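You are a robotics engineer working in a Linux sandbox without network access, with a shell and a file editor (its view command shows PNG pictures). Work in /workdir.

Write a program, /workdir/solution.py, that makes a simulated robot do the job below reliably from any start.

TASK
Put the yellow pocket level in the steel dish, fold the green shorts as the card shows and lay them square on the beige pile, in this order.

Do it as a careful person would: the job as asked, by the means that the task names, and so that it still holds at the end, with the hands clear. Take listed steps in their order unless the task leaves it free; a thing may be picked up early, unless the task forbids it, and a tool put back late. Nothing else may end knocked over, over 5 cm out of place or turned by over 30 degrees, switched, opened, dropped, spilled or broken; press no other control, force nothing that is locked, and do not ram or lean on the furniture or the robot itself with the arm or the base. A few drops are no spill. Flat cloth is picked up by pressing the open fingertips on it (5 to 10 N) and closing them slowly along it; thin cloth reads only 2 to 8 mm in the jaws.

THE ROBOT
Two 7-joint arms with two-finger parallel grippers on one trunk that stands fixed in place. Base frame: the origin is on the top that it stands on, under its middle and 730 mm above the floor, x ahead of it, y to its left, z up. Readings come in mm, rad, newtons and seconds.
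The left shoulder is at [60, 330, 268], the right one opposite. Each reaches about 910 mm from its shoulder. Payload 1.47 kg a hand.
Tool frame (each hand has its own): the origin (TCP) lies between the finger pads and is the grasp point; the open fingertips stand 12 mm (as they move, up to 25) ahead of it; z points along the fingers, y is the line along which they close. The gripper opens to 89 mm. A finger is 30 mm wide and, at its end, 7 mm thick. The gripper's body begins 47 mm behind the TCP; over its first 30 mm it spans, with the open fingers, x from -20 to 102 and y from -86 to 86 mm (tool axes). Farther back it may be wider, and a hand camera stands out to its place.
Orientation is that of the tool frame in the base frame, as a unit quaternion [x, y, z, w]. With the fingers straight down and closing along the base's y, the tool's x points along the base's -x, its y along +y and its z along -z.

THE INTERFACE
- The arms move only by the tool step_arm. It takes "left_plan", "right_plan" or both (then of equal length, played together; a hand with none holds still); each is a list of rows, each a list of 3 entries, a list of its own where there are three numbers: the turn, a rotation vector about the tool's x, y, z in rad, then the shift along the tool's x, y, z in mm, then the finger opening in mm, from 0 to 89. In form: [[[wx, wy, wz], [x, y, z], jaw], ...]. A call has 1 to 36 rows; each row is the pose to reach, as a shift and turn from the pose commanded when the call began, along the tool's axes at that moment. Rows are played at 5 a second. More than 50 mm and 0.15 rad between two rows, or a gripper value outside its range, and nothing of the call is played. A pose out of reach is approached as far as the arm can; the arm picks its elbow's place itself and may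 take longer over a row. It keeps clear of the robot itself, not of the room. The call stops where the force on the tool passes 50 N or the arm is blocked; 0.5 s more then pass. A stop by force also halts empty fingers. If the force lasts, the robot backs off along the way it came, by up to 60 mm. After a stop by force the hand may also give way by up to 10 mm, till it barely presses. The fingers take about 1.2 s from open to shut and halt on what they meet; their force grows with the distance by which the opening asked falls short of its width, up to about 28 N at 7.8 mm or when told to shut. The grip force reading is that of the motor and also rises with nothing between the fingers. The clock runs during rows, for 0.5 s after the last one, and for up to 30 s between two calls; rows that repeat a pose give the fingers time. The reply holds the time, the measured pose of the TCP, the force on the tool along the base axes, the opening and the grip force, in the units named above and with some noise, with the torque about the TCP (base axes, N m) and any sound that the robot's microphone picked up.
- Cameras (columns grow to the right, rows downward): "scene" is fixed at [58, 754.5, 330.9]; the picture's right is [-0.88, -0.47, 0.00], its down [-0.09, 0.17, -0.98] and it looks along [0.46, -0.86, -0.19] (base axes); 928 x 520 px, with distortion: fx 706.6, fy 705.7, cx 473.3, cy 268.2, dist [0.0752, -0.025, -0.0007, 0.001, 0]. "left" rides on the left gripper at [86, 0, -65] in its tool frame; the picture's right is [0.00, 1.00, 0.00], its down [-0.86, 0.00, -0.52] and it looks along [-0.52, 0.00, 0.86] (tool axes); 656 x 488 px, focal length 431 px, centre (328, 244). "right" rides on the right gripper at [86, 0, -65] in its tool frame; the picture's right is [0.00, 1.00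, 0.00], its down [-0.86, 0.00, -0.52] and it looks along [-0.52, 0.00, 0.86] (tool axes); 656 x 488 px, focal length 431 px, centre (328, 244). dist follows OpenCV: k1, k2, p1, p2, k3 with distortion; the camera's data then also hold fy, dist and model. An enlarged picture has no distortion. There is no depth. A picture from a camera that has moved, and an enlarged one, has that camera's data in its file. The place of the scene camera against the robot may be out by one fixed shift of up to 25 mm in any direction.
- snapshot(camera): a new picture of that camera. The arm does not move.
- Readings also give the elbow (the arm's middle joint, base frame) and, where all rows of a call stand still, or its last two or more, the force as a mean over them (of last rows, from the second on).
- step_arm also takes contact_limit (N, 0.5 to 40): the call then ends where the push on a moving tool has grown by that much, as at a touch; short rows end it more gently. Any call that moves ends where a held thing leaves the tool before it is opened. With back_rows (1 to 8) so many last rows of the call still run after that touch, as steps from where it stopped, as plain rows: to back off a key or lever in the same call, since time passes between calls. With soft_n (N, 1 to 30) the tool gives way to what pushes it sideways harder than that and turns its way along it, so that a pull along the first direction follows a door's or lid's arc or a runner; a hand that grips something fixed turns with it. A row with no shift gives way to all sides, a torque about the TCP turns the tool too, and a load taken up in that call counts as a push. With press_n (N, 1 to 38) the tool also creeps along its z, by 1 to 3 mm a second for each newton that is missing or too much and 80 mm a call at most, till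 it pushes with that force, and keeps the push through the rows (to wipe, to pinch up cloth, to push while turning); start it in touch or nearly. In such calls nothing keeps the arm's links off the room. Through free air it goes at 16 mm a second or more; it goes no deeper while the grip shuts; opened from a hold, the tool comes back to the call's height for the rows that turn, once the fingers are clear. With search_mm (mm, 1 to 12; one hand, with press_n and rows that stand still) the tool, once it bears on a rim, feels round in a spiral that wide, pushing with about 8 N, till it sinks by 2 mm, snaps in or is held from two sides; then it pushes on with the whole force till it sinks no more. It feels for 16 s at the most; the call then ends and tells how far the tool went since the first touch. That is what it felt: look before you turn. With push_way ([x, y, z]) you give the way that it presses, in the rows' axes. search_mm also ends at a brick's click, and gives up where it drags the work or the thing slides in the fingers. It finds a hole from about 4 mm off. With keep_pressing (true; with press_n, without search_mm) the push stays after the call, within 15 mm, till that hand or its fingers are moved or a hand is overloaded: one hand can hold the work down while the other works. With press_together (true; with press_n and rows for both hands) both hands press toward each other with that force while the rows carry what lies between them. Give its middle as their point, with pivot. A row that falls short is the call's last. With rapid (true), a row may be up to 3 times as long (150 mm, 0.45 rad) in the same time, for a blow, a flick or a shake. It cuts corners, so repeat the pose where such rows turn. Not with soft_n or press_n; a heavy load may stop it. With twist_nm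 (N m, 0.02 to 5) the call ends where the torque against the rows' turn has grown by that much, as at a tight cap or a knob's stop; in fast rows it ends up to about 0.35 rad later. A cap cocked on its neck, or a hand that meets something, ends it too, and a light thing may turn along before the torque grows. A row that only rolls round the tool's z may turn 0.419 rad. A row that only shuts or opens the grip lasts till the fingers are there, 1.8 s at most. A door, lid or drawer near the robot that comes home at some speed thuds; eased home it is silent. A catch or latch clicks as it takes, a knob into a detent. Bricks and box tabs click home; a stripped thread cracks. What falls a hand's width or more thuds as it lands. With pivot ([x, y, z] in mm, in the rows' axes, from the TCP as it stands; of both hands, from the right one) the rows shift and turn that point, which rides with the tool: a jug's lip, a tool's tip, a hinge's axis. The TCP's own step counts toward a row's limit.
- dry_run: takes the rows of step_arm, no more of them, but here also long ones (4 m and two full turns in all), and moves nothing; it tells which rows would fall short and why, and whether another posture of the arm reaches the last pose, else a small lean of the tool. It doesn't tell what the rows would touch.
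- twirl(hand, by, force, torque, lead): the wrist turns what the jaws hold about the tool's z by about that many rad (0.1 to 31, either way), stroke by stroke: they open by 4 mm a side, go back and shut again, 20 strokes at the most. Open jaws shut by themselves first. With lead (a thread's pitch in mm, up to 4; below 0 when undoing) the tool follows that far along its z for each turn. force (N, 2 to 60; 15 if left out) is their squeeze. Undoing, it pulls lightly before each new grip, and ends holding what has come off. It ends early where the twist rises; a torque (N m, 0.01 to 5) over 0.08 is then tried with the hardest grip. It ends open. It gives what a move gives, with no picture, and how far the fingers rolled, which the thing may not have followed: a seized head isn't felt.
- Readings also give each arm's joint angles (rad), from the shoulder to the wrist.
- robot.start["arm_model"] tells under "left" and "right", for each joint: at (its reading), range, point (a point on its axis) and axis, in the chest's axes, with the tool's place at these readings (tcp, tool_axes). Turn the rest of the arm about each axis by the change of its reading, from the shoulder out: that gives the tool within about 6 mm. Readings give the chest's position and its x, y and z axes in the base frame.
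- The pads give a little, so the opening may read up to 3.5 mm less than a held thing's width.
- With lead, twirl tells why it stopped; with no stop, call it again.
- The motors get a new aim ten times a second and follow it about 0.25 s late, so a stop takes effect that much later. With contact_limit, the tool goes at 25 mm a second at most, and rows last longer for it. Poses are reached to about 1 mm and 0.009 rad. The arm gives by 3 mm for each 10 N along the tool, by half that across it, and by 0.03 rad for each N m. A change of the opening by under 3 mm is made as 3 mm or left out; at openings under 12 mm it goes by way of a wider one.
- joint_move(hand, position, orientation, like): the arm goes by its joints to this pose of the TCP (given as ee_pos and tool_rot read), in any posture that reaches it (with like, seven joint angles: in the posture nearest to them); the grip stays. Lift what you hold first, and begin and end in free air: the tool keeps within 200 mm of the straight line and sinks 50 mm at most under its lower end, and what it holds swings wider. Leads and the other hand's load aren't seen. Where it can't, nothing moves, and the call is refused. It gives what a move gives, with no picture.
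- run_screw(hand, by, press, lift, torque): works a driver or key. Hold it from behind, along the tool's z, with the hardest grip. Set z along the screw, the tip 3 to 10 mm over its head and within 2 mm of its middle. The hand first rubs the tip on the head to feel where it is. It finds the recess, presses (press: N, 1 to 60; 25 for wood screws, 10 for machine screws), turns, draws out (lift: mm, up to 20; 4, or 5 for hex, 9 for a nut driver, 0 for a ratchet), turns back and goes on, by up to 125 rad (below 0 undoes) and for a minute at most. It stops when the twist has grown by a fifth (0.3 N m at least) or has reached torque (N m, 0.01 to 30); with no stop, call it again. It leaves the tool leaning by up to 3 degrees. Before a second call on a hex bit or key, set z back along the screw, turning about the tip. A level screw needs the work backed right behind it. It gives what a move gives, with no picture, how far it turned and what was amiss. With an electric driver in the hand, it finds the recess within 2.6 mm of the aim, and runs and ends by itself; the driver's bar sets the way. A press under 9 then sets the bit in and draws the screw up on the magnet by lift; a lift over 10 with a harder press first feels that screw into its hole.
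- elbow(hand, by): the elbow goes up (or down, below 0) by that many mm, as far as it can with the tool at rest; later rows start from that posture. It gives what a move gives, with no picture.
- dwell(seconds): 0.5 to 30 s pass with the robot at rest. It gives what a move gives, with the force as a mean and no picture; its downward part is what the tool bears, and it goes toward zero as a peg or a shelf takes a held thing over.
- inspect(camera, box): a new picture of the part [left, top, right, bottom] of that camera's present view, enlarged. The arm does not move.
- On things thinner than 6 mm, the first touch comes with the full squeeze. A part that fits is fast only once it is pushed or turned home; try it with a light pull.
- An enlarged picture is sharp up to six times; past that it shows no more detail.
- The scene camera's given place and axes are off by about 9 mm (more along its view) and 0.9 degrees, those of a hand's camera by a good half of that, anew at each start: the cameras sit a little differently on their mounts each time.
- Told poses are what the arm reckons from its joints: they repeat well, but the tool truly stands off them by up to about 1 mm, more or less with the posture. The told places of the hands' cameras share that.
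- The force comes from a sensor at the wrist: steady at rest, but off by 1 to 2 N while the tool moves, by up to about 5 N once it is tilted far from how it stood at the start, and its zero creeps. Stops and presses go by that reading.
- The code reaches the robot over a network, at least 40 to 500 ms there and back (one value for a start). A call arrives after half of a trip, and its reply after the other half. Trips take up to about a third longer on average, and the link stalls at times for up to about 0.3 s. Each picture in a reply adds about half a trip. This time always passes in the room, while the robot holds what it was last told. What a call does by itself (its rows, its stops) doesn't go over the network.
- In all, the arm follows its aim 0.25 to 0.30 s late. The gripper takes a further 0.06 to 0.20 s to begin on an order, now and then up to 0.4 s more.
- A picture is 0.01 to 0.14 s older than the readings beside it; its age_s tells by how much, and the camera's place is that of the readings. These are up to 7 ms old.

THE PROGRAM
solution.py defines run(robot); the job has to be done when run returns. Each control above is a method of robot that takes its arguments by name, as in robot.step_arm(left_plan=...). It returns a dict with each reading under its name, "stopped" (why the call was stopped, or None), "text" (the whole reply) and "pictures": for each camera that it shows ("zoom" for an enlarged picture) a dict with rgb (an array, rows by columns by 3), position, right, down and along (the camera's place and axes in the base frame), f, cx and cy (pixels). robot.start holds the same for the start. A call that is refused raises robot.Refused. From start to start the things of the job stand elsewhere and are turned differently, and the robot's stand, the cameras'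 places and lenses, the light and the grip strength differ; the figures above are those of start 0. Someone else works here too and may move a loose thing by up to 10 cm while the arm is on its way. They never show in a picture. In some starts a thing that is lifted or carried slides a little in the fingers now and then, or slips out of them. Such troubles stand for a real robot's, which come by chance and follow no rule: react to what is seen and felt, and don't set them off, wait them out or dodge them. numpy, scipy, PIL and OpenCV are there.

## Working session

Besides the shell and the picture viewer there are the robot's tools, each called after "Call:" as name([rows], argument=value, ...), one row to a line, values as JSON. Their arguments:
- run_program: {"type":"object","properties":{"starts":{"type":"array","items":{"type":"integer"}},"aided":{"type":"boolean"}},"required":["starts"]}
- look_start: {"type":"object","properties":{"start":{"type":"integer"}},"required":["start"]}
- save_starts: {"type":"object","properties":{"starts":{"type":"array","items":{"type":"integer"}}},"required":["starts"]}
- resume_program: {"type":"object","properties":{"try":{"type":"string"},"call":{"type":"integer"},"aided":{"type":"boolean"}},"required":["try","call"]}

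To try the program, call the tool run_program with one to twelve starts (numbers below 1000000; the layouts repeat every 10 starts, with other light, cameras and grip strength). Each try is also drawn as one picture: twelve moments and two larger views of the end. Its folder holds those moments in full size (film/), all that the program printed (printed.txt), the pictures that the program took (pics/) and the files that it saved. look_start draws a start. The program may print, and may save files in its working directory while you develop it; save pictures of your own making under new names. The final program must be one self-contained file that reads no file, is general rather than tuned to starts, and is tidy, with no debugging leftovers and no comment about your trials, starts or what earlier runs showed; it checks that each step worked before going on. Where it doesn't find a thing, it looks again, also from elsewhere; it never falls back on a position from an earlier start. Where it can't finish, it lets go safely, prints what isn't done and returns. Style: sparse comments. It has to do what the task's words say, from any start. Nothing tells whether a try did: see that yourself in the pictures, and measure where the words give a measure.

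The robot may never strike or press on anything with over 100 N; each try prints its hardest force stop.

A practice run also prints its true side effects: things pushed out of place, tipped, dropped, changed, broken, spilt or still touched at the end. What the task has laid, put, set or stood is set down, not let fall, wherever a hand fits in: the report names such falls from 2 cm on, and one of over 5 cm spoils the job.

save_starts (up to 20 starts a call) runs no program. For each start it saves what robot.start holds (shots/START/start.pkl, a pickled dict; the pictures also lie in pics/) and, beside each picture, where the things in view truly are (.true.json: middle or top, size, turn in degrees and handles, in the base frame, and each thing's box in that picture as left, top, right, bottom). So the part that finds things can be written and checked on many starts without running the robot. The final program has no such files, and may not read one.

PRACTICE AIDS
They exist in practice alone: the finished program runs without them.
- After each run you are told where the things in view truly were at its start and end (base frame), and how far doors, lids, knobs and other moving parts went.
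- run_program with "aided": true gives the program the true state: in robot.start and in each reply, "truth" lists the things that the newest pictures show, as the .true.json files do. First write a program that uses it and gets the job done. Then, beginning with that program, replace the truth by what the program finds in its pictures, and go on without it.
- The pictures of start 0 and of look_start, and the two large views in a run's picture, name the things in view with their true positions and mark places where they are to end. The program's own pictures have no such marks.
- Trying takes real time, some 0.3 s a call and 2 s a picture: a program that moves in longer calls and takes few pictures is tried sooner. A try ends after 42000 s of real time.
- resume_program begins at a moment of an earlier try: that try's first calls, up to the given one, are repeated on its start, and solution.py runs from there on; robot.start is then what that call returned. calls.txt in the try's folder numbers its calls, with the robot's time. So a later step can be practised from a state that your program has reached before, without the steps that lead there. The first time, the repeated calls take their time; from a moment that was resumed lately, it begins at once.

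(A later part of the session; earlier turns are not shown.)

View /workdir/tmp/a.png

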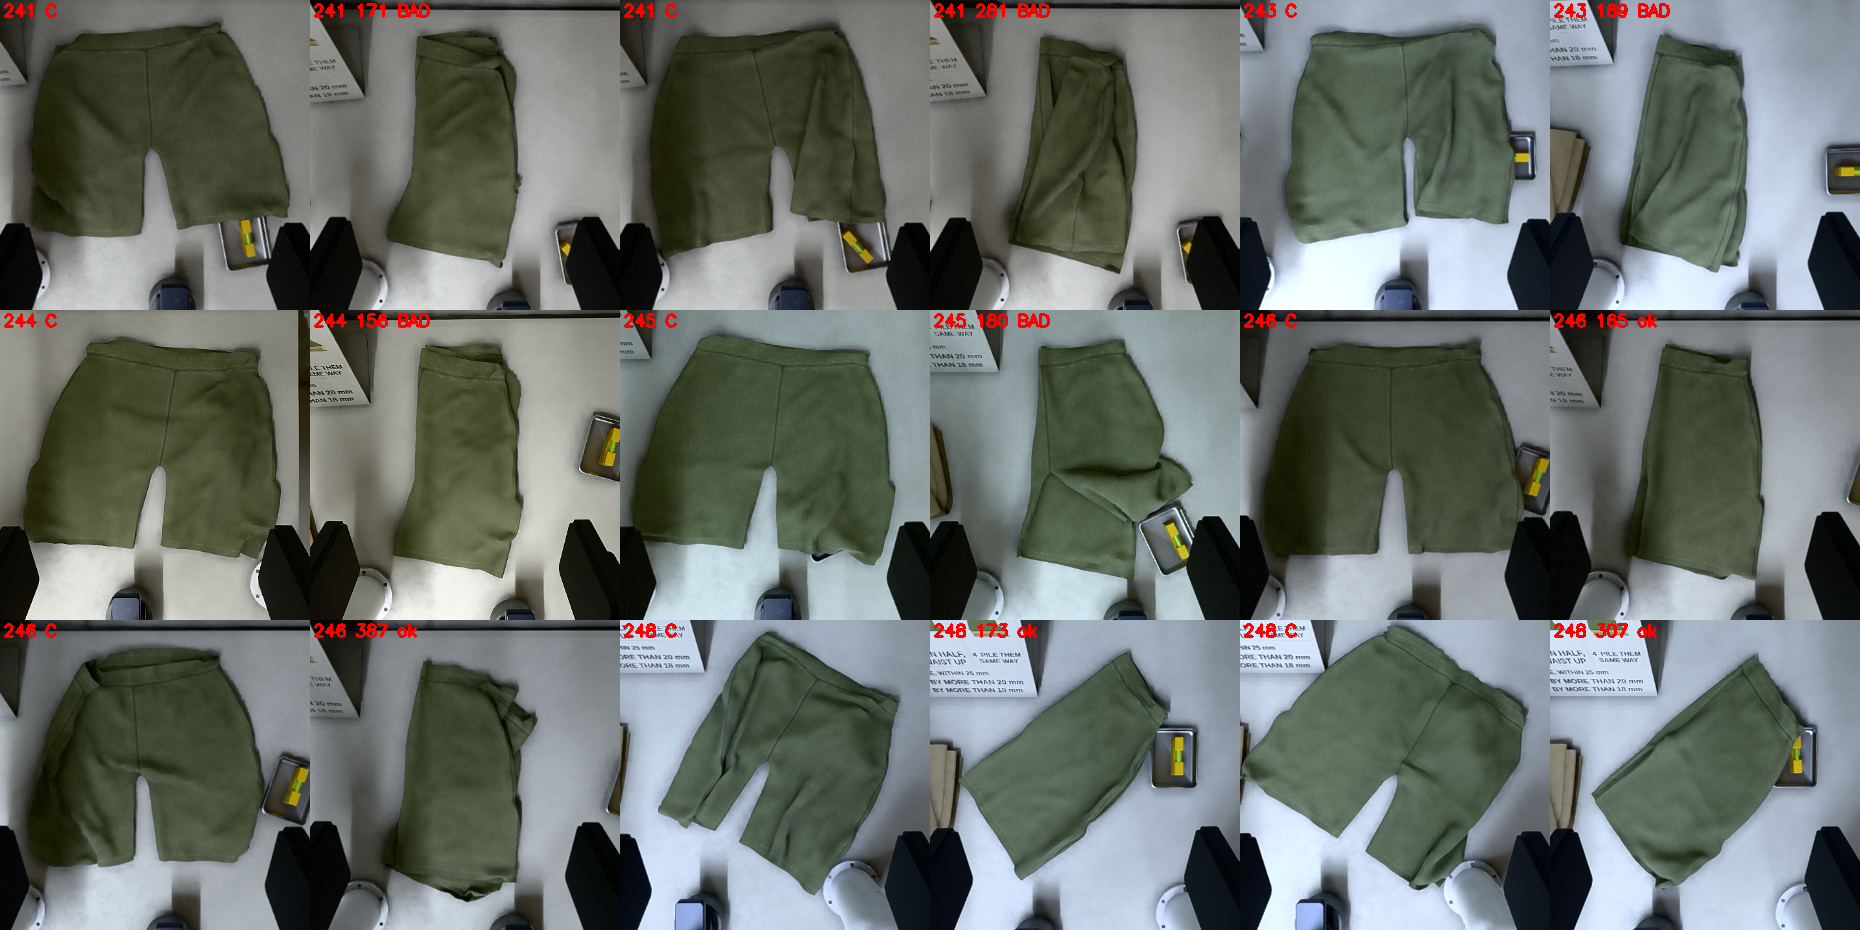

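```bash
cd /workdir && wc -l src/*.py solution.py && cat src/f_job.py
```

```text
   142 src/a_geo.py
   165 src/b_see.py
   115 src/c_cloth.py
   250 src/d_arms.py
   200 src/e_site.py
   645 src/f_job.py
     6 src/variants.py
   104 src/z_dev.py
  1460 solution.py
  3087 total


# The job

Grip = namedtuple("Grip", "point heading jaw")
SURVEY = (("right", (300, -330)), ("left", (330, 80)), ("left", (300, 560)))
SEARCH = (("right", (200, -200)), ("right", (260, -580)), ("left", (430, 330)), ("left", (200, 680)), ("right", (440, -120)))


def fingertips(jaw):
    """How far the fingertips stand ahead of the TCP."""
    return 25 - 13 * (jaw / OPEN) ** 2


def heap_middle(view):
    heap = shorts_in(view, 30)
    return None if heap is None else middle(heap)


def level_middle(view):
    level = find_level(view)
    return level and level.origin


class Job:
    def __init__(self, robot):
        self.arms = Arms(robot)
        self.site = self.level = self.shorts_at = self.view = None
        self.missed = []
        self.doubled = None  # while the legs lie on each other, the way to the waistband's loose end

    def travel(self, goal):
        """Parks the idle hand and takes the others to their goals."""
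        idle = {hand: parking(hand) for hand in HANDS if hand not in goal and not self.arms.holds(hand)}
        self.arms.travel({**idle, **goal})

    def look_down(self, xy, hand=None, height=660, heading=0):
        hand = hand or ("left" if xy[1] > -110 else "right")
        self.travel({hand: (*aimed(at(xy, height), heading), OPEN)})
        self.view = self.arms.look(hand)
        return self.view

    def calibrate(self, hand, xy, locate):
        """Finds how a camera sits on its mount, from one thing seen with the hand turned two ways."""
        views = [self.look_down(xy, hand, 580, heading) for heading in (-SIDE[hand] * 90, 0)]
        places = [locate(view) for view in views]
        if all(place is not None for place in places):
            shift = np.linalg.solve((views[0].R[:2, :2] - views[1].R[:2, :2]).T, places[1] - places[0])
            log("calibrate", hand, shift, places, [v.pos for v in views])  #dev
            if norm(shift) < 18:
                self.arms.camera_shift[hand] += shift

    def survey(self):
        views, card, dish, pile = [], None, None, None
        for hand, xy in SURVEY + SEARCH:
            view = self.look_down(xy, hand)
            views.append(view)
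            self.level = self.level or find_level(view)
            pile = pile or find_pile(view)
            dish = dish or find_dish(view, xy, 330)
            if self.shorts_at is None:
                self.shorts_at = heap_middle(view)
            if len(views) >= len(SURVEY):
                card = card or find_card(views[1:])
            if card and dish and pile and self.level and self.shorts_at is not None:
                break
        log("survey", *map(fs, (card, dish, pile, self.level)), self.shorts_at)  #dev
        if not (card and dish and pile):
            raise Trouble("the card, the dish and the pile were not all found")
        self.site = Site(self.arms.chain, card, dish, pile)
        if self.shorts_at is not None:
            self.calibrate("left", np.clip(self.shorts_at, [310, 0], [380, 200]), heap_middle)
        if self.level:
            self.calibrate("right", np.clip(self.level.origin, [290, -450], [400, -150]), level_middle)

    # The level

    def seek(self, find, near, height):
        """Looks for a thing where it was last seen, then all over the table."""
        spots = [(None, np.maximum(near.origin, [260, -900]), height)] if near else []
        for hand, xy, z in spots + [(hand, xy, 660) for hand, xy in SURVEY[:2] + SEARCH]:
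            found = find(self.look_down(xy, hand, z), xy)
            if found:
                return found
        return None

    def level_is_in(self):
        dish = self.seek(lambda view, xy: find_dish(view, xy, 260), self.site.dish, 470)
        if not dish:
            raise Trouble("the dish is not to be seen")
        self.site.dish = dish
        self.level = find_level(self.view) or self.seek(lambda view, xy: find_level(view), self.level, 470)
        if not self.level:
            raise Trouble("the level is not to be seen")
        ends = self.level.out([[32, 0], [-32, 0]])
        log("level", fs(self.level), "dish", fs(dish), dish.beyond(ends, DISH)); tr(self, "level", "dish")  #dev
        return (dish.beyond(ends, DISH) < -2).all()

    def level_grip(self, heading):
        """The grip nearest the level's middle with both fingers on its side of the dish's rim, and the height for it."""
        level, dish = self.level, self.site.dish
        heading = min((level.yaw, level.yaw + 180), key=lambda h: abs(wrap(h - heading)))
        outside = np.sign(dish.beyond(level.origin, DISH))
        best = 6.0, Grip(level.origin, heading, 44), 47.0
        for shift in (0, 12, -12, 24, -24):
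            for jaw in (48, 32):
                pads = [(shift + x, side * (jaw / 2 + y)) for x in (-15, 0, 15) for y in (0, 7) for side in (1, -1)]
                room = min((outside * dish.beyond(level.out(pads), DISH)).min(), 14) + 0.1 * (jaw - abs(shift))
                if room > best[0]:
                    best = room, Grip(level.out([shift, 0]), heading, jaw), 29.0
        return best[1:]

    def level_way(self, hand, grip, z):
        """The goals that lift the level, carry it over the dish and set it down."""
        dish, shift = self.site.dish, (grip.point - self.level.origin) @ way(grip.heading)
        headings = sorted(dish.yaw + np.array([0, 180, 90, -90]),
                          key=lambda h: abs(self.arms.chain[hand].spin(dish.origin, h)) + 400 * abs(way(h) @ dish.axes[1]))
        held = self.arms.chain[hand].leaning(at(grip.point, z), tool(grip.heading))
        for heading in headings:
            spot, R = dish.origin + shift * way(heading), turn("z", heading - grip.heading) @ held
            goals = [{hand: (at(grip.point, z + 51), held)}, {hand: (at(spot, z + 51), R)}, {hand: (at(spot, z + 3),)}]
            if self.arms.reaches({hand: (at(grip.point, z), tool(grip.heading))}, *goals):
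                return goals
        raise Trouble("the hand can't take the level to the dish")

    def over_level(self):
        """Brings a hand over the level from where it can take it to the dish."""
        chains, level = self.arms.chain, self.level
        for hand in sorted(HANDS, key=lambda h: max(norm(f.origin - chains[h].shoulder[:2]) for f in (level, self.site.dish))):
            for heading in sorted((level.yaw, level.yaw + 180), key=lambda h: abs(chains[hand].spin(level.origin, h))):
                grip, z = self.level_grip(heading)
                with suppress(Trouble):
                    self.hover({hand: grip._replace(jaw=OPEN)}, 130)
                    self.level_way(hand, grip, z)
                    return hand, heading
        raise Trouble("no hand reaches the level")

    def move_level(self, slack):
        """Takes the level to the dish, or back again if it comes to rest on the rim."""
        arms = self.arms
        for _ in range(4):
            hand, heading = self.over_level()
            seen, before = find_level(arms.look(hand)), self.level
            if not seen:
                return
            self.level = seen
            if norm(seen.origin - before.origin) < 20:
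                break
        grip, z = self.level_grip(heading)
        lift, across, down = self.level_way(hand, grip, z)
        if not arms.go({hand: (at(grip.point, 64), tool(grip.heading), grip.jaw)}, hold=1):
            return
        arms.lower(hand, z, 6)
        if arms.pos(hand)[2] < z + 8:
            arms.go({hand: (None, None, 0)}, hold=1)
        note(self, "level gripped")  #dev
        if 12 < arms.gap(hand) < 38 and arms.holds(hand):
            arms.go(lift, across, step=30, hold=1)
            if arms.gap(hand) > 12:
                arms.lower(hand, down[hand][0][2], 4)
            if arms.gap(hand) > 12 and arms.pos(hand)[2] > z + 13 + slack:
                arms.go(across, lift, step=30, hold=1)
                arms.lower(hand, z, 4)
            self.level = Frame(arms.pos(hand), 0)
        note(self, "level carried")  #dev
        arms.go({hand: (None, None, max(arms.gap(hand), 18) + 14)}, {hand: (arms.pos(hand) + [0, 0, 60],)})

    def put_level(self):
        for slack in (0, 0, 5, 10, 10, 10):
            if self.level_is_in():
                return
            self.move_level(slack)
        if not self.level_is_in():
            raise Trouble("the level won't go into the dish")

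    # Handling cloth

    def hover(self, grips, height=170):
        if any(off_wall(grip.point[0], grip.heading) < 10 for grip in grips.values()):
            raise Trouble("a grip is too near the wall")
        self.travel({hand: (at(grip.point, height), tool(grip.heading), grip.jaw) for hand, grip in grips.items()})
        if not self.arms.ready_for({hand: (at(grip.point, self.site.floor(grip.point) + 28),) for hand, grip in grips.items()}):
            raise Trouble("the hands can't get down to their grips")

    def hover_any(self, choices, height=170):
        """Goes to the first of several sets of grips that the hands can get to."""
        for grips in choices:
            with suppress(Trouble):
                self.hover(grips, height)
                return grips
        raise Trouble("the hands can't get to their grips")

    def touch(self, grips, press, thick=0):
        """Sets the fingertips down on cloth."""
        arms = self.arms
        low = {hand: (at(g.point, self.site.floor(g.point) + fingertips(g.jaw) + 11 + thick), tool(g.heading), g.jaw) for hand, g in grips.items()}
        arms.go({hand: (p + [0, 0, 48], R, jaw) for hand, (p, R, jaw) in low.items()}, low)
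        if GHOST: return  #dev
        for _ in range(3):
            arms.play({hand: [(*arms.told[hand], arms.jaw[hand])] * 3 for hand in grips}, press_n=press)
            note(self, "touch")  #dev
            if all(arms.force(hand)[2] > 0.6 * press for hand in grips):
                break

    def shutting(self, hand):
        """Rows that close the fingers slowly."""
        (p, R), jaws = self.arms.told[hand], [*np.linspace(self.arms.jaw[hand], 14, 8)[1:], 0, 0, 0]
        return [(p + 0.6 * (k % 2 == 0) * R[:, 0], R, jaw) for k, jaw in enumerate(jaws)]

    def pinch(self, grips, press=8, thick=0):
        arms = self.arms
        for _ in range(2):
            self.touch(grips, press, thick)
            rows = {hand: self.shutting(hand) for hand in grips}
            if GHOST: arms.play(rows); return  #dev
            arms.play(rows, press_n=press)
            note(self, "pinched")  #dev
            grips = {hand: grip for hand, grip in grips.items() if not arms.holds(hand)}
            if not grips:
                return
            arms.go({hand: (arms.pos(hand) + [0, 0, 45],) for hand in grips})
            grips = {hand: grip._replace(jaw=min(grip.jaw + 14, OPEN)) for hand, grip in grips.items()}
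            press += 2
        raise Trouble("the fingers caught no cloth")

    def tips_at(self, hand, grip, z):
        """The goal that puts the fingertips at a height over a spot."""
        R = self.arms.chain[hand].leaning(at(grip.point, z + fingertips(grip.jaw)), tool(grip.heading))
        return {hand: (at(grip.point, z) - fingertips(grip.jaw) * R[:, 2], R, grip.jaw)}

    def nip(self, hand, grip):
        """Catches the top layer alone, by closing the fingers a little lower each time."""
        arms, floor = self.arms, self.site.floor(grip.point)
        for height in (17, 13, 9, 5, 2):
            arms.go(self.tips_at(hand, grip, floor + 50), self.tips_at(hand, grip, floor + height), hold=1)
            arms.play({hand: self.shutting(hand)})
            note(self, "nipped %d" % height)  #dev
            if arms.holds(hand) and arms.gap(hand) > 2.5:
                return True
            arms.go({hand: (None, None, grip.jaw)})
        return False

    def handiest(self, grip):
        """A grip for either hand and either way round, the easiest first."""
        choices = []
        for hand in HANDS:
            chain = self.arms.chain[hand]
            for spin in (chain.spin(grip.point, grip.heading + flip) for flip in (0, 180)):
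                heading = chain.bearing(grip.point) + spin
                choices.append((self.site.strain(hand, grip.point, heading) + abs(spin) / 200, {hand: grip._replace(heading=heading)}))
        return [grips for _, grips in sorted(choices, key=lambda choice: choice[0])]

    def stroke(self, grip, shift, press):
        """Slides cloth along under the fingertips."""
        arms = self.arms
        (hand, grip), = self.hover_any(self.handiest(grip), 120).items()
        self.touch({hand: grip}, press)
        arms.go({hand: (arms.pos(hand) + at(shift, 0), tool(grip.heading))}, step=12, hold=1, **pressing(press))
        note(self, "stroked")  #dev
        arms.go({hand: (arms.pos(hand) + [0, 0, 45],)})

    def goals(self, frame, stations):
        arms = self.arms

        def pose(x, y, z, heading):
            xy = frame.out([x, y])
            return at(xy, max(z, self.site.floor(xy) + 34)), tool(frame.yaw + heading)

        goals = [{hand: pose(*entry) for hand, entry in station.items()} for station in stations]
        if any(arms.pos(hand)[2] < 100 < goal[0][2] for hand, goal in goals[0].items()):
            goals.insert(0, {hand: (at(arms.pos(hand), max(arms.pos(hand)[2], 115)),) for hand in goals[0]})
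        return goals

    def room_for(self, lay):
        """The best frame in which the arms can carry out a lay."""
        tried = []
        for frame in self.site.places(lay):
            if self.arms.reaches(*self.goals(frame, lay.stations)):
                return frame
            tried.append(frame)
        return tried[0]

    def carry(self, frame, stations, step=44):
        arms, goals = self.arms, self.goals(frame, stations)
        reached = arms.go(*goals, step=step, hold=1)
        note(self, "carried")  #dev
        if not all(arms.holds(hand) for hand in stations[0]):
            raise Trouble("the cloth slipped out of the fingers")
        if not reached and any(norm(arms.pos(hand) - goal[0]) > 40 for hand, goal in goals[-1].items()):
            raise Trouble("the hands were held up")

    def spacing(self):
        return norm(self.arms.pos("left") - self.arms.pos("right"))

    def hang_and_lay(self, make_lay, span, most, step):
        """Lifts the cloth with both hands, draws them apart till it is taut, and lays it down."""
        frame = self.room_for(make_lay(most))
        self.carry(frame, make_lay(span).stations[:1])
        self.arms.take_stock(HANDS)
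        while span < most:
            tension = (self.arms.force("right") - self.arms.force("left")) @ unit(self.arms.pos("left") - self.arms.pos("right")) / 2
            if tension > 1.1:
                break
            span = min(span + step, most)
            self.carry(frame, make_lay(span).stations[:1])
< truncated lines 317-383 >
...g("   corner", hand, corner.point, "->", seen.point, "%.0f" % np.degrees(np.arccos(seen.ahead @ seen.behind)))  #dev
        return seen

    def take_corner(self, hand, corner, top_only=False):
        heading = self.hover_any({hand: grip} for grip in self.corner_grips(hand, corner))[hand].heading
        grip = min(self.corner_grips(hand, self.closer_look(hand, corner)), key=lambda grip: abs(wrap(grip.heading - heading)))
        on_pile = self.site.off_pile(grip.point) < 0
        if (top_only or on_pile) and self.nip(hand, grip):
            return
        if on_pile:
            raise Trouble("the fingers caught no cloth")
        self.pinch({hand: grip})

    def outline_on_pile(self):
        outline = self.whole_outline(self.site.pile.out(middle(FOLDED)), PILE_TOP + 12, 560)
        if GHOST: return outline  #dev
        return next(iter(self.view.outlines(self.view.clear_green(), PILE_TOP + 12)), outline)

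    def take_off_pile(self):
        """Lifts the shorts by the waistband's top layer alone, so that the folds fall open."""
        pile = self.site.pile
        x, y = pile.into(outermost(self.outline_on_pile(), pile.yaw - 20).point)
        spots = [pile.out([min(x - 14, 256) - back, y + 24]) for back in range(0, 81, 20)]
        for spot in [spot for spot in spots if self.site.clear(spot)][:2] or spots[-1:]:
            grip = Grip(spot, pile.yaw + 90, 40)
            self.hover({"left": grip}, 140)
            if self.nip("left", grip):
                self.arms.go({"left": (at(spot, 250),)}, {"left": (at(spot - [60, 40] @ pile.axes, 560),)}, step=40)
                glance(self)  #dev
                return
        raise Trouble("the shorts won't come off the pile")

    def take_up(self, outline):
        """Takes the shorts by a corner, and tells with which hand."""
        site = self.site
        if site.off_pile(middle(outline)) < 0:
            self.take_off_pile()
            return "left"
        corners = [outermost(outline, (self.doubled or 0) + direction) for direction in (0, 40, -40, -90, 90, 180)]
        corner = min([*self.waist_of(outline), *corners], key=lambda c: (not site.clear(c.point), site.off_pile(c.point) < 0))
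        hand = "right" if site.strain("right", corner.point) < 12 else "left"
        self.take_corner(hand, corner, self.doubled is not None)
        return hand

    def untangle(self, hand):
        """Hanging by one corner brings out the next: from the waist to one hem, then to the other, and back to the waist."""
        self.doubled = None
        for _ in range(3):
            other, side = OTHER[hand], SIDE[hand]
            self.travel({})
            frame = self.room_for(trail_lay(hand))
            self.carry(frame, trail_lay(hand).stations)
            ghost(self, "T", frame, side)  #dev
            outline = self.outline_below(frame.out([0, -side * 70]), other, 480)
            keep(self, "T", outline)  #dev
            self.take_corner(other, outermost(outline, frame.yaw - side * 90))
            frame = self.hang_and_lay(lambda span: diagonal_lay(hand, span), min(self.spacing(), 480), 480, 40)
            self.release([hand])
            ghost(self, "B", frame, side)  #dev
            outline = self.outline_below(frame.out([-190, side * 40]), hand, 620)
            keep(self, "B", outline)  #dev
            if find_waist(outline, frame.yaw + 180):
                self.release([other])
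                return middle(outline)
            corner = outermost(outline, frame.yaw + 180 - side * 30)
            x, y = frame.into(corner.point)
            if area(outline) < 95000 and self.site.clear(corner.point):
                # So small a patch means that both legs have come along together.
                self.release([other])
                self.take_corner(hand, corner, True)
            elif x < -160 and side * y > -40 and self.site.clear(corner.point):
                self.take_corner(hand, corner)
                frame = self.hang_and_lay(hem_lay, min(self.spacing(), 480), 480, 40)
                self.release(HANDS)
                ghost(self, "H", frame)  #dev
                return frame.out([230, 0])
            else:
                hand = other
        raise Trouble("no hem corner came free")

    def waist_grips(self, corners):
        """Grips on the two ends of the waistband, with each camera toward the other hand."""
        chord, grips = unit(corners[1].point - corners[0].point), []
        for corner, edge, side in ((corners[0], corners[0].ahead, 1), (corners[1], corners[1].behind, -1)):
            edge = edge if side * edge @ chord > 0.75 else side * chord
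            grips.append(Grip(corner.point + 22 * edge + 22 * side * perp(edge), angle(edge), 56))
        return grips

    def lay_by_waist(self, corners):
        hands = HANDS if corners[0].point[1] > corners[1].point[1] else HANDS[::-1]
        self.hover(dict(zip(hands, self.waist_grips(corners))))
        corners = [self.closer_look(hand, corner) for hand, corner in zip(hands, corners)]
        self.pinch(dict(zip(hands, self.waist_grips(corners))))
        frame = self.hang_and_lay(waist_lay, min(self.spacing(), 310) - 10, 335, 12)
        self.release(HANDS)
        ghost(self, "C", frame)  #dev
        return frame

    def waist_of(self, outline):
        """The two corners of the waistband, or none if it doesn't lie open."""
        if self.doubled is not None or self.site.off_pile(middle(outline)) < 0:
            return ()
        return next(filter(None, (find_waist(outline, direction) for direction in (0, -35, 35, 180))), ())

    def spread(self):
        """Returns a frame on the waistband of the flat shorts, and their inner hem corners in it."""
        holding = next(filter(self.arms.holds, HANDS), None)
        outline, lays = self.whole_outline(self.untangle(holding) if holding else self.shorts_at), 0
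        keep(self, "H" if holding else "A", outline)  #dev
        while self.arms.last["time_s"] < 1.25 * PATIENCE:
            waist = self.waist_of(outline)
            if not waist or lays == 2 or not all(self.site.clear(grip.point) for grip in self.waist_grips(waist)):
                outline, lays = self.whole_outline(self.untangle(self.take_up(outline))), 0
                keep(self, "H", outline)  #dev
                continue
            lays += 1
            frame = self.lay_by_waist(waist)
            outline = self.whole_outline(frame.out([-235, 0]))
            keep(self, "C", outline)  #dev
            waist = find_waist(outline, frame.yaw)
            if waist:
                body = Frame((waist[0].point + waist[1].point) / 2, angle(waist[1].point - waist[0].point) - 90)
                hems = inner_hems(self.view, body)
                hems = ghost_hems(hems)  #dev
                widths = np.abs([span_at(body.into(outline), x) for x in (-200, -330)])
                log("spread", fs(body), "area %.0f" % area(outline), "widths", widths.ravel(), "hems", None if hems is None else hems.ravel())  #dev
                if hems is not None and area(outline) > 155000 and widths.min() > 178:
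                    return body, hems
        raise Trouble("the shorts won't lie flat")

    # Folding

    def leg_on_leg(self, body, hems):
        """Lifts the shorts by their centre line, so that the legs hang together, and lays them down so."""
        for _ in range(2):
            (x_left, y_left), (x_right, y_right) = hems
            if y_left - y_right < 40 and abs(x_left - x_right) < 14:
                break
            side = 1 if x_left > x_right else -1
            if abs(x_left - x_right) < 14:
                side = min((side, -side), key=lambda s: self.site.strain("left", body.out(hems[::s][1] + [24, 0])) // 3)
            short, long = hems[::side]
            start, end = body.out(short + [32, side * 32]), body.out(long + [32, side * 48])
            self.stroke(Grip(start, body.yaw, 20), end - start, 5)
            self.hover({"left": Grip(body.out(long + [30, 0]), body.yaw, OPEN)}, 210)
            hems = inner_hems(self.arms.look("left"), body, long[1] + side * 8)
            hems = ghost_hems(hems, True); log("   hems", None if hems is None else hems.ravel())  #dev
            if hems is None:
                raise Trouble("the hems have got out of shape")
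        hem = body.out([hems[:, 0].max() + 24, hems[:, 1].mean()])
        grips = {"left": Grip(hem, body.yaw, np.clip(hems[0, 1] - hems[1, 1] + 56, 70, OPEN)),
                 "right": Grip(body.out([-33, 0]), body.yaw + 180, 52)}
        self.hover(grips, 120)
        self.pinch(grips)
        frame = self.hang_and_lay(centre_lay, self.spacing() + 10, 450, 14)
        self.release(HANDS)
        self.doubled = frame.yaw - 30
        ghost(self, "D", frame)  #dev
        return frame

    def take_fold(self, frame, drawn):
        """Pinches the shorts at both ends of the second fold, and tells where the right hand is from the left one.

        The fold's slant sets the width of the folded pair, which also grows as it is drawn along.
        """
        outline = self.whole_outline(frame.out([-10, -110]), 8, 620)
        edge = folded_edge(outline, frame.yaw)
        local = edge.into(outline)
        length, width, (hem, inseam) = -local[:, 0].min(), -span_at(local, -275)[0], span_at(local, -400)
        keep(self, "D", outline); log("leg on leg", fs(edge), "length %.0f width %.0f area %.0f" % (length, width, area(outline)), np.array([span_at(local, x) for x in (-30, -150, -275, -400)]).ravel())  #dev
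        if not (445 < length < 505 and 250 < width < 295 and 100000 < area(outline) < 126000
                and span_at(local, -150)[0] > -266 and -50 < inseam < 15):
            raise Trouble("the legs don't lie on each other")
        slant = np.clip(13 + 0.65 * (np.ptp(FOLDED_BOX[:, 1]) + hem - np.interp(drawn, [20, 140], [4, 30])), 5, 26)
        left = np.array([-252 + V.get("shift", 0.5) * (slant - 13), -26.0])
        right = left - [slant, max(width - 76, 174)]
        log("   slant %.0f drawn %.0f" % (slant, drawn), left, right)  #dev
        grips = {hand: Grip(edge.out(point), edge.yaw + 90, V.get("jaw", 76)) for hand, point in zip(HANDS, (left, right))}
        self.hover(grips, 120)
        self.pinch(grips, 9, 6)
        return right - left

    def halve(self, frame):
        """Lets the shorts hang from the second fold, lays them down with the waist on top and draws them square on the pile."""
        arms, site = self.arms, self.site
        site.pile = find_pile(self.look_down(site.pile.out(middle(FOLDED)), "left", 560 + PILE_TOP)) or site.pile
        tracks = list(site.tracks(half_lay([-15, -190])))
        lay = half_lay(self.take_fold(frame, norm(tracks[0][0][0].out(middle(FOLDED)) - site.pile.out(middle(FOLDED)))))
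        arms.go({hand: (at(arms.pos(hand), lay.stations[0][hand][2]),) for hand in HANDS}, step=40, hold=1)
        arms.take_stock(HANDS)
        held = lay.stations[-1]

        def feasible(track):
            return arms.reaches(*self.goals(track[0][0], lay.stations), *(self.goals(frame, [held])[0] for frame in track[0][-2:]))

        together, alone = next(filter(feasible, tracks), tracks[0])
        log("track", *map(fs, (*together, alone[0], site.pile)))  #dev
        self.carry(together[0], lay.stations[:2], 32)
        self.carry(together[0], lay.stations[2:], 36)
        if norm(together[0].origin - alone[0].origin) > 6:  #dev
            glance(self)  #dev
        self.draw(together, held)
        arms.go({"right": (at(arms.pos("right"), site.floor(arms.pos("right")[:2]) + HOLD),)})
        arrived = norm(alone[0].origin - alone[-1].origin) < 3
        self.release(HANDS if arrived else ["right"], back=40)
        arms.go({"right": (arms.pos("right") + [120, -170, 50],)})
        if not arrived:
            glance(self)  #dev
            self.draw(alone, {"left": held["left"]})
            self.release(["left"])
        ghost(self, "F", site.pile)  #dev

    def draw(self, frames, station):
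        self.arms.go(*(self.goals(frame, [station])[0] for frame in frames[1:]), step=20, hold=1)
        note(self, "drawn")  #dev
        if not all(self.arms.holds(hand) for hand in station):
            raise Trouble("the cloth slipped out of the fingers")

    def check_fold(self, slack):
        pile, outline = self.site.pile, self.outline_on_pile()
        keep(self, "F", outline, pile.out(FOLDED), z=PILE_TOP + 12)  #dev
        bare = [patch for patch in self.view.outlines(self.view.beige(), PILE_TOP)
                if area(patch) > 3000 and cKDTree(outline).query(patch)[0].min() < 12]
        log("   bare", [(round(area(p)), round(self.site.off_pile(p).max())) for p in bare])  #dev
        if untidiness(outline, pile) > slack or any(self.site.off_pile(patch).max() > 28 for patch in bare):
            raise Trouble("the shorts don't lie neatly on the pile")
        return pile.into(outline)

    def pat_down(self, local):
        """Presses the corners of the folded shorts flat."""
        pile = self.site.pile
        waist, hem = (local[np.argmax(local @ way(direction))] for direction in (-20, -72))
        spots = (waist + [-16, 16], 6), (hem + [-20, 18], 4), ([16, -232], 11), ([30, -38], 11), ([238, -32], 8), (waist + [-30, 40], 6)
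        self.hover({"left": Grip(pile.out(spots[0][0]), pile.yaw, 36)}, 140)
        for spot, height in spots:
            over_it, near_it, on_it = (self.tips_at("left", Grip(pile.out(spot), pile.yaw, 36), PILE_TOP + z) for z in (62, 25, height))
            self.arms.go(over_it, near_it, on_it, hold=2)
            note(self, "pat")  #dev
            self.arms.go(over_it)

    def fold(self):
        """Folds till the result is neat, asking a little less of each further fold."""
        arms, slack, held_on = self.arms, -2, False
        for _ in range(20):
            try:
                self.halve(self.leg_on_leg(*self.spread()))
                slack += 2
                self.pat_down(self.check_fold(slack + 8))
                self.check_fold(slack)
                again(self)  #dev
                return
            except (Trouble, arms.robot.Refused) as why:
                print("Setback with the shorts:", why)
                log("TROUBLE", why); troubled(self)  #dev
                # Shorts that still hang from one hand are untangled from there, but not twice running.
                held_on = not held_on and [arms.pos(hand)[2] > 120 for hand in HANDS if arms.holds(hand)] == [True]
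                if not held_on:
                    self.let_go()
            if arms.last["time_s"] > PATIENCE:
                break
        raise Trouble("the shorts are not folded neatly on the pile")


def run(robot):
    setup(robot); robot = Spy(robot)  #dev
    job = Job(robot)
    try:
        job.survey()
        job.put_level()
        job.fold()
        job.put_level()
    except (Trouble, robot.Refused) as why:
        print("Not done:", why)
    job.let_go()
```

```bash
cd /workdir && sed -n 315,386p src/f_job.py; cat src/e_site.py
```

```text
    def let_go(self):
        """Sets down whatever the hands hold, over free table, and lifts them."""
        arms = self.arms
        holding = [hand for hand in HANDS if arms.holds(hand)]
        if holding and self.site and any(arms.pos(hand)[2] > 120 for hand in holding):
            with suppress(Trouble):
                self.travel({})
                self.carry(self.room_for(loose_lay(holding)), loose_lay(holding).stations, 30)
        if holding:
            self.release(holding)
        arms.go({hand: (at(arms.pos(hand), max(arms.pos(hand)[2], SAFE)), None, OPEN) for hand in HANDS})

    def outline_below(self, xy, hand, height):
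        outline = shorts_in(self.look_down(xy, hand, height))
        outline = ghost_outline(self, outline)  #dev
        if outline is None:
            raise Trouble("the shorts are not where they should be")
        return outline

    def whole_outline(self, xy, z=6, height=680):
        """Looks at the shorts till all of them are in view."""
        for spot in (xy, *(xy for _, xy in SURVEY + SEARCH)):
            for _ in range(3):
                outline = shorts_in(self.look_down(np.clip(spot, [170, -600], [420, 700]), None, height), z)
                outline = ghost_outline(self, outline)  #dev
                if outline is None:
                    break
                self.shorts_at = spot = middle(outline)
                if self.view.shows(outline, z).mean() > 0.97:
                    break
            if outline is not None:
                return outline
        raise Trouble("the shorts are not to be seen")

    # Spreading

    def corner_grips(self, hand, corner):
        """Grips on a corner, the handiest first."""
        point, ahead, behind = corner
        if abs(ahead @ behind) < 0.6:
            grips = [Grip(point + 22 * edge + 18 * side * perp(edge), angle(edge), 54) for edge, side in ((ahead, 1), (behind, -1))]
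        else:
            inward = unit(perp(ahead) - perp(behind) + ahead + behind)
            grips = [Grip(point + 27 * inward, angle(inward) + flip, 46) for flip in (0, 180)]
        return sorted(grips, key=lambda grip: abs(self.arms.chain[hand].spin(grip.point, grip.heading)))

    def closer_look(self, hand, corner):
        view = self.arms.look(hand)
        if GHOST: return corner  #dev
        patches = [patch for patch in view.outlines(view.green(), self.site.floor(corner.point) + 5) if area(patch) > 2000]
        patches.sort(key=lambda patch: norm(patch - corner.point).min())
        seen = patches and (corner_near(patches[0], corner.point) or corner_near(patches[0], corner.point, 70))
        if not seen and any(norm(corner.point - point) < 15 for point in self.missed):
            return corner
        if not seen:
            self.missed.append(corner.point)
            raise Trouble("the corner is no longer there")
        log("   corner", hand, corner.point, "->", seen.point, "%.0f" % np.degrees(np.arccos(seen.ahead @ seen.behind)))  #dev
        return seen

    def take_corner(self, hand, corner, top_only=False):
        heading = self.hover_any({hand: grip} for grip in self.corner_grips(hand, corner))[hand].heading
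        grip = min(self.corner_grips(hand, self.closer_look(hand, corner)), key=lambda grip: abs(wrap(grip.heading - heading)))
        on_pile = self.site.off_pile(grip.point) < 0
        if (top_only or on_pile) and self.nip(hand, grip):
            return
        if on_pile:
            raise Trouble("the fingers caught no cloth")
        self.pinch({hand: grip})

    def outline_on_pile(self):
        outline = self.whole_outline(self.site.pile.out(middle(FOLDED)), PILE_TOP + 12, 560)


# Room to work

# In a frame of its own: the hands' stations as (x, y, z, heading), the table that the cloth sweeps, and the next grips.
Lay = namedtuple("Lay", "stations cloth then")


def both(x, span, z):
    return {"left": (x, span / 2, z, -90), "right": (x, -span / 2, z, 90)}


def trail_lay(hand):
    s = SIDE[hand]
    stations = [{hand: (0, s * y, z, -s * 90)} for y, z in ((-280, 625), (60, 510), (330, 300))]
    return Lay(stations, [(-50, -s * 200), (50, -s * 200), (110, s * 150), (0, s * 300), (-110, s * 150)],
               {**stations[-1], OTHER[hand]: (0, -s * 90, 30, s * 90)})


def diagonal_lay(hand, span=480):
    s = SIDE[hand]
    stations = [both(-295, span, 520), both(-385, min(span, 450), 500), both(-55, span, 260), both(0, span, 75)]
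    return Lay(stations, [(20, s * 260), (-370, s * 190), (-260, -s * 30), (-120, -s * 240), (20, -s * 260)],
               {**stations[-1], hand: (-300, s * 150, 30, 0)})


def hem_lay(span=480):
    stations = [both(260, span, 540), both(450, span, 490), both(230, span, 380), both(115, min(span, 400), 235), both(80, min(span, 350), 90)]
    return Lay(stations, [(470, 190), (250, 240), (60, 200), (60, -200), (250, -240), (470, -190)], both(400, 310, 30))


def waist_lay(span=315):
    stations = [both(-250, span, 560), both(-460, span, 505), both(-445, span, 478), both(0, span, 34)]
    return Lay(stations, [(30, 178), (-200, 240), (-410, 245), (-435, 0), (-410, -245), (-200, -240), (30, -178)],
               {"left": (-415, -25, 30, 0), "right": (-8, 0, 30, 180)})


def loose_lay(hands):
    stations = [{hand: (x, SIDE[hand] * 130 * (len(hands) - 1), z, -SIDE[hand] * 90) for hand in hands} for x, z in ((-300, 420), (-100, 80))]
    return Lay(stations, waist_lay().cloth, {})


def centre_lay(span=430):
    """Skims the table at first, which draws the lower leg out."""
    low = V.get("low", 285)
    stations = [{"left": (-span / 2, y, z, 0), "right": (span / 2, y, z - drop, 180)}
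                for y, z, drop in ((-150, 380, 60), (-350, 335, 72), (-345, low, 72), (-250, low - 65, 58), (0, 36, 0))]
    return Lay(stations, [(-240, 20), (-220, -350), (40, -350), (250, -280), (250, 20)],
               {"left": (-4, -6, 30, 90), "right": (-18, -190, 30, 90)})


def on_fold(right, x, z):
    """The hands' places on the second fold, with the right one at `right` from the left one."""
    return {hand: (*(FOLD_GRIP + [x, 0] + offset), PILE_TOP + z, 90) for hand, offset in zip(HANDS, (0, right))}


def half_lay(right):
    """Ends with the shorts on the outline FOLDED."""
    stations = [on_fold(right, x, z) for x, z in ((190, 315), (256, 288), (250, 243), (25, 66), (0, HOLD))]
    return Lay(stations, [*FOLDED, (280, -190), (280, 0)], {})


def over(value, limit, scale):
    return (np.maximum(value - limit, 0) / scale) ** 2


def off_wall(x, heading):
    """How far the body and camera of an upright hand stay from the back wall."""
    ahead, aside = np.cos(np.radians(heading)), np.abs(np.sin(np.radians(heading)))
    return BACK_WALL - x - np.maximum(115 * ahead + 35 * aside, 30 * np.abs(ahead) + 88 * aside)


def filled(polygon, step=60):
    hull = cv2.convexHull(np.float32(polygon))[:, 0]
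    grid = grid_about(middle(hull), 420, step).reshape(-1, 2)
    return np.vstack([hull, resampled(hull, step), grid[inside(hull, grid)]])


def turned(vectors, yaws):
    c, s = np.cos(np.radians(yaws)), np.sin(np.radians(yaws))
    return np.stack([c * vectors[..., 0] - s * vectors[..., 1], s * vectors[..., 0] + c * vectors[..., 1]], -1)


def placed(origins, yaws, local):
    """Local points in each of many frames."""
    return origins[:, None] + turned(np.atleast_2d(local), yaws[:, None])


def trailing(grips, yaws, pulls, lengths):
    """The grips and directions that the folded shorts go through in a straight pull that ends at these."""
    off = np.tan(np.radians(yaws + DRAG_WAY - pulls) / 2)
    return [(grips - s[:, None] * way(pulls).T, pulls - DRAG_WAY + 2 * np.degrees(np.arctan(off * np.exp(s / DRAG_LENGTH))))
            for s in np.linspace(lengths, 0, 4)]


def ranked(origins, yaws, cost, count=6):
    """The numbers of the cheapest frames that differ from each other."""
    for _ in range(count):
        best = np.argmin(cost)
        log("   place", origins[best], "%.0f" % yaws[best], "cost %.1f" % cost.min())  #dev
        yield best
        cost = np.where((norm(origins - origins[best]) < 35) & (np.abs(yaws - yaws[best]) < 12), np.inf, cost)


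class Site:
    """What stands on the table, and what it costs to bring cloth or hands near it."""

    def __init__(self, chain, card, dish, pile):
        self.chain, self.card, self.dish, self.pile = chain, card, dish, pile

    def off_pile(self, points):
        low, high = FOLDED.min(0), FOLDED.max(0)
        return Frame(self.pile.out((low + high) / 2), self.pile.yaw).beyond(points, high - low)

    def floor(self, xy):
        return PILE_TOP if self.off_pile(xy) < 30 else LEVEL[2] + 5 if self.dish.beyond(xy, DISH) < 35 else 0.0

    def clear(self, xy):
        """Whether a hand can go down there."""
        return (xy[0] < WORK_DEPTH + 45 and self.card.beyond(xy, CARD) > 35 and self.dish.beyond(xy, DISH) > 25 and norm(xy) > 115
                and all(norm(xy - chain.shoulder[:2]) > 125 for chain in self.chain.values()))

    def hindrance(self, points, mind_pile=True):
        cost = over(-self.card.beyond(points, CARD), -15, 8) + over(points[..., 0], WORK_DEPTH + 70, 10)
        cost += over(-self.dish.beyond(points, DISH), -15, 25) + mind_pile * over(-self.off_pile(points), 0, 50)
        cost += over(-points[..., 1], max(370, 70 - self.dish.origin[1]), 25)
        for post in (np.zeros(2), *(chain.shoulder[:2] for chain in self.chain.values())):
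            cost += over(-norm(points - post), -70, 20) + over(-norm(points - post), -150, 120)
        return cost.max(-1) + 3 * cost.mean(-1)

    def effort(self, origins, yaws, station, tight=False):
        aloof, apart, tilt, care = (168, 0, 36, 0.08) if tight else (235, 175, 18, 1)
        places = {hand: placed(origins, yaws, entry)[:, 0] for hand, entry in station.items()}
        cost = np.zeros(len(origins))
        for hand, (_, _, z, heading) in station.items():
            chain, xy = self.chain[hand], places[hand]
            out = xy - chain.shoulder[:2]
            reach = norm(out) + 1e-6
            p = np.c_[xy, np.full(len(xy), z)]
            upright = chain.excess(p, DOWN)
            lean = np.sign(upright) * np.radians(tilt + z / 25)
            leaning = chain.excess(p, np.c_[out * (np.sin(lean) / reach)[:, None], -np.cos(lean)])
            cost += care * over(np.abs(upright), 0, 25 + z / 5)
            cost += over(leaning * np.sign(upright), 0, 6)
            cost += over(xy[:, 0], WORK_DEPTH, 5) + over(-off_wall(xy[:, 0], yaws + heading), -20, 4)
            cost += over(-xy[:, 0], -60, 6) + over(-reach, -140, 6)
            cost += over(-norm(xy), -130, 6) + over(-norm(xy - self.chain[OTHER[hand]].shoulder[:2]), -aloof, 10)
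            cost += over(np.abs(yaws + heading - chain.bearing(xy)), 160, 2)
            if z < CARD_TOP:
                cost += over(-self.card.beyond(xy, CARD), -75, 6)
            if z < 40:
                cost += over(-self.dish.beyond(xy, DISH), -70, 8) + over(-self.off_pile(xy), -45, 15)
            for other, room in ((self.chain[OTHER[hand]].shoulder[:2], 120), (places.get(OTHER[hand]), apart)):
                if other is not None:
                    other = other - chain.shoulder[:2]
                    nearest = np.clip((other * out).sum(1) / reach ** 2, 0, 1)[:, None] * out
                    cost += over(-norm(other - nearest), -room, 6)
        return cost

    def strain(self, hand, xy, heading=None):
        """The effort of one grip on the table."""
        heading = self.chain[hand].bearing(xy) if heading is None else heading
        return self.effort(xy[None], np.zeros(1), {hand: (0, 0, 50, heading)})[0]

    def cost(self, lay, origins, yaws):
        return (sum(self.effort(origins, yaws, station) for station in (*lay.stations, lay.then))
                + self.hindrance(placed(origins, yaws, filled(lay.cloth))))

    def places(self, lay):
        """Frames in which a lay has room, the best first."""
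        x, y, yaws = np.mgrid[20:WORK_DEPTH + 1:15, -480:400:15, -48:49:8].reshape(3, -1)
        origins = np.c_[x, y]
        keep = np.argsort(sum(self.effort(origins, yaws, station) for station in (lay.then, lay.stations[1], lay.stations[-1])))[:5000]
        origins, yaws = origins[keep], yaws[keep]
        return (Frame(origins[i], yaws[i]) for i in ranked(origins, yaws, self.cost(lay, origins, yaws) + (yaws / 40) ** 2))

    def tracks(self, lay):
        """Ways from where the last fold can be laid down to the top of the pile, the best first.

        Each is two lists of frames: both hands draw the shorts through the first, the left hand alone through the second.
        Some pull is wanted, as it draws the outer hem corner out.
        """
        rng, count = np.random.default_rng(0), 25000
        askew, pushed = rng.normal(0, 1.5, count), rng.uniform(3, 28, count) * (rng.random(count) < 0.4)
        lengths = 260 * rng.random((2, count)) ** 1.5 * (rng.random((2, count)) < 0.6)
        pulls = self.pile.yaw + rng.uniform(60, 170, (2, count))
        alone = trailing(self.pile.out(FOLD_GRIP + np.outer(pushed > 0, [6, 0])), self.pile.yaw + askew, pulls[1], lengths[1])
        free = trailing(*alone[0], pulls[0], lengths[0])
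        leads = np.linspace(LAY_LAG - pushed, np.where(pushed > 0, PUSH_LAG, LAY_LAG), len(free))
        together = [(grips, yaws + lead) for (grips, yaws), lead in zip(free + free[-1:], [*leads, LAY_LAG + 3 * (pushed > 0)])]
        together, alone = ([(grips - turned(FOLD_GRIP, yaws), yaws) for grips, yaws in part] for part in (together, alone))
        cost = sum(self.effort(*together[0], station, True) for station in lay.stations)
        cost += sum(self.effort(*state, lay.stations[-1], True) for state in together[2:]) / 2
        cost += np.max([self.hindrance(placed(*state, filled(lay.cloth)), False) for state in (*together[:2], *alone[:2])], axis=0)
        cost += sum(over(np.abs(pull - part[0][1] - DRAG_WAY), 35, 8) for pull, part in zip(pulls, (together, alone)))
        cost += (askew / 1.5) ** 2 + (pushed / 12) ** 2 + 1.5 * (pushed > 0) + (lengths[0] + 1.5 * lengths[1]) / 60 + (lengths[1] > 0)
        cost += over(-lengths.sum(0), -90, 40)
        for i in ranked(*together[0], cost):
            log("   track askew %.1f pushed %.0f" % (askew[i], pushed[i]), "lengths", lengths[:, i], "pulls", pulls[:, i] - self.pile.yaw)  #dev
            yield [[Frame(origins[i], yaws[i]) for origins, yaws in part] for part in (together, alone)]
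```

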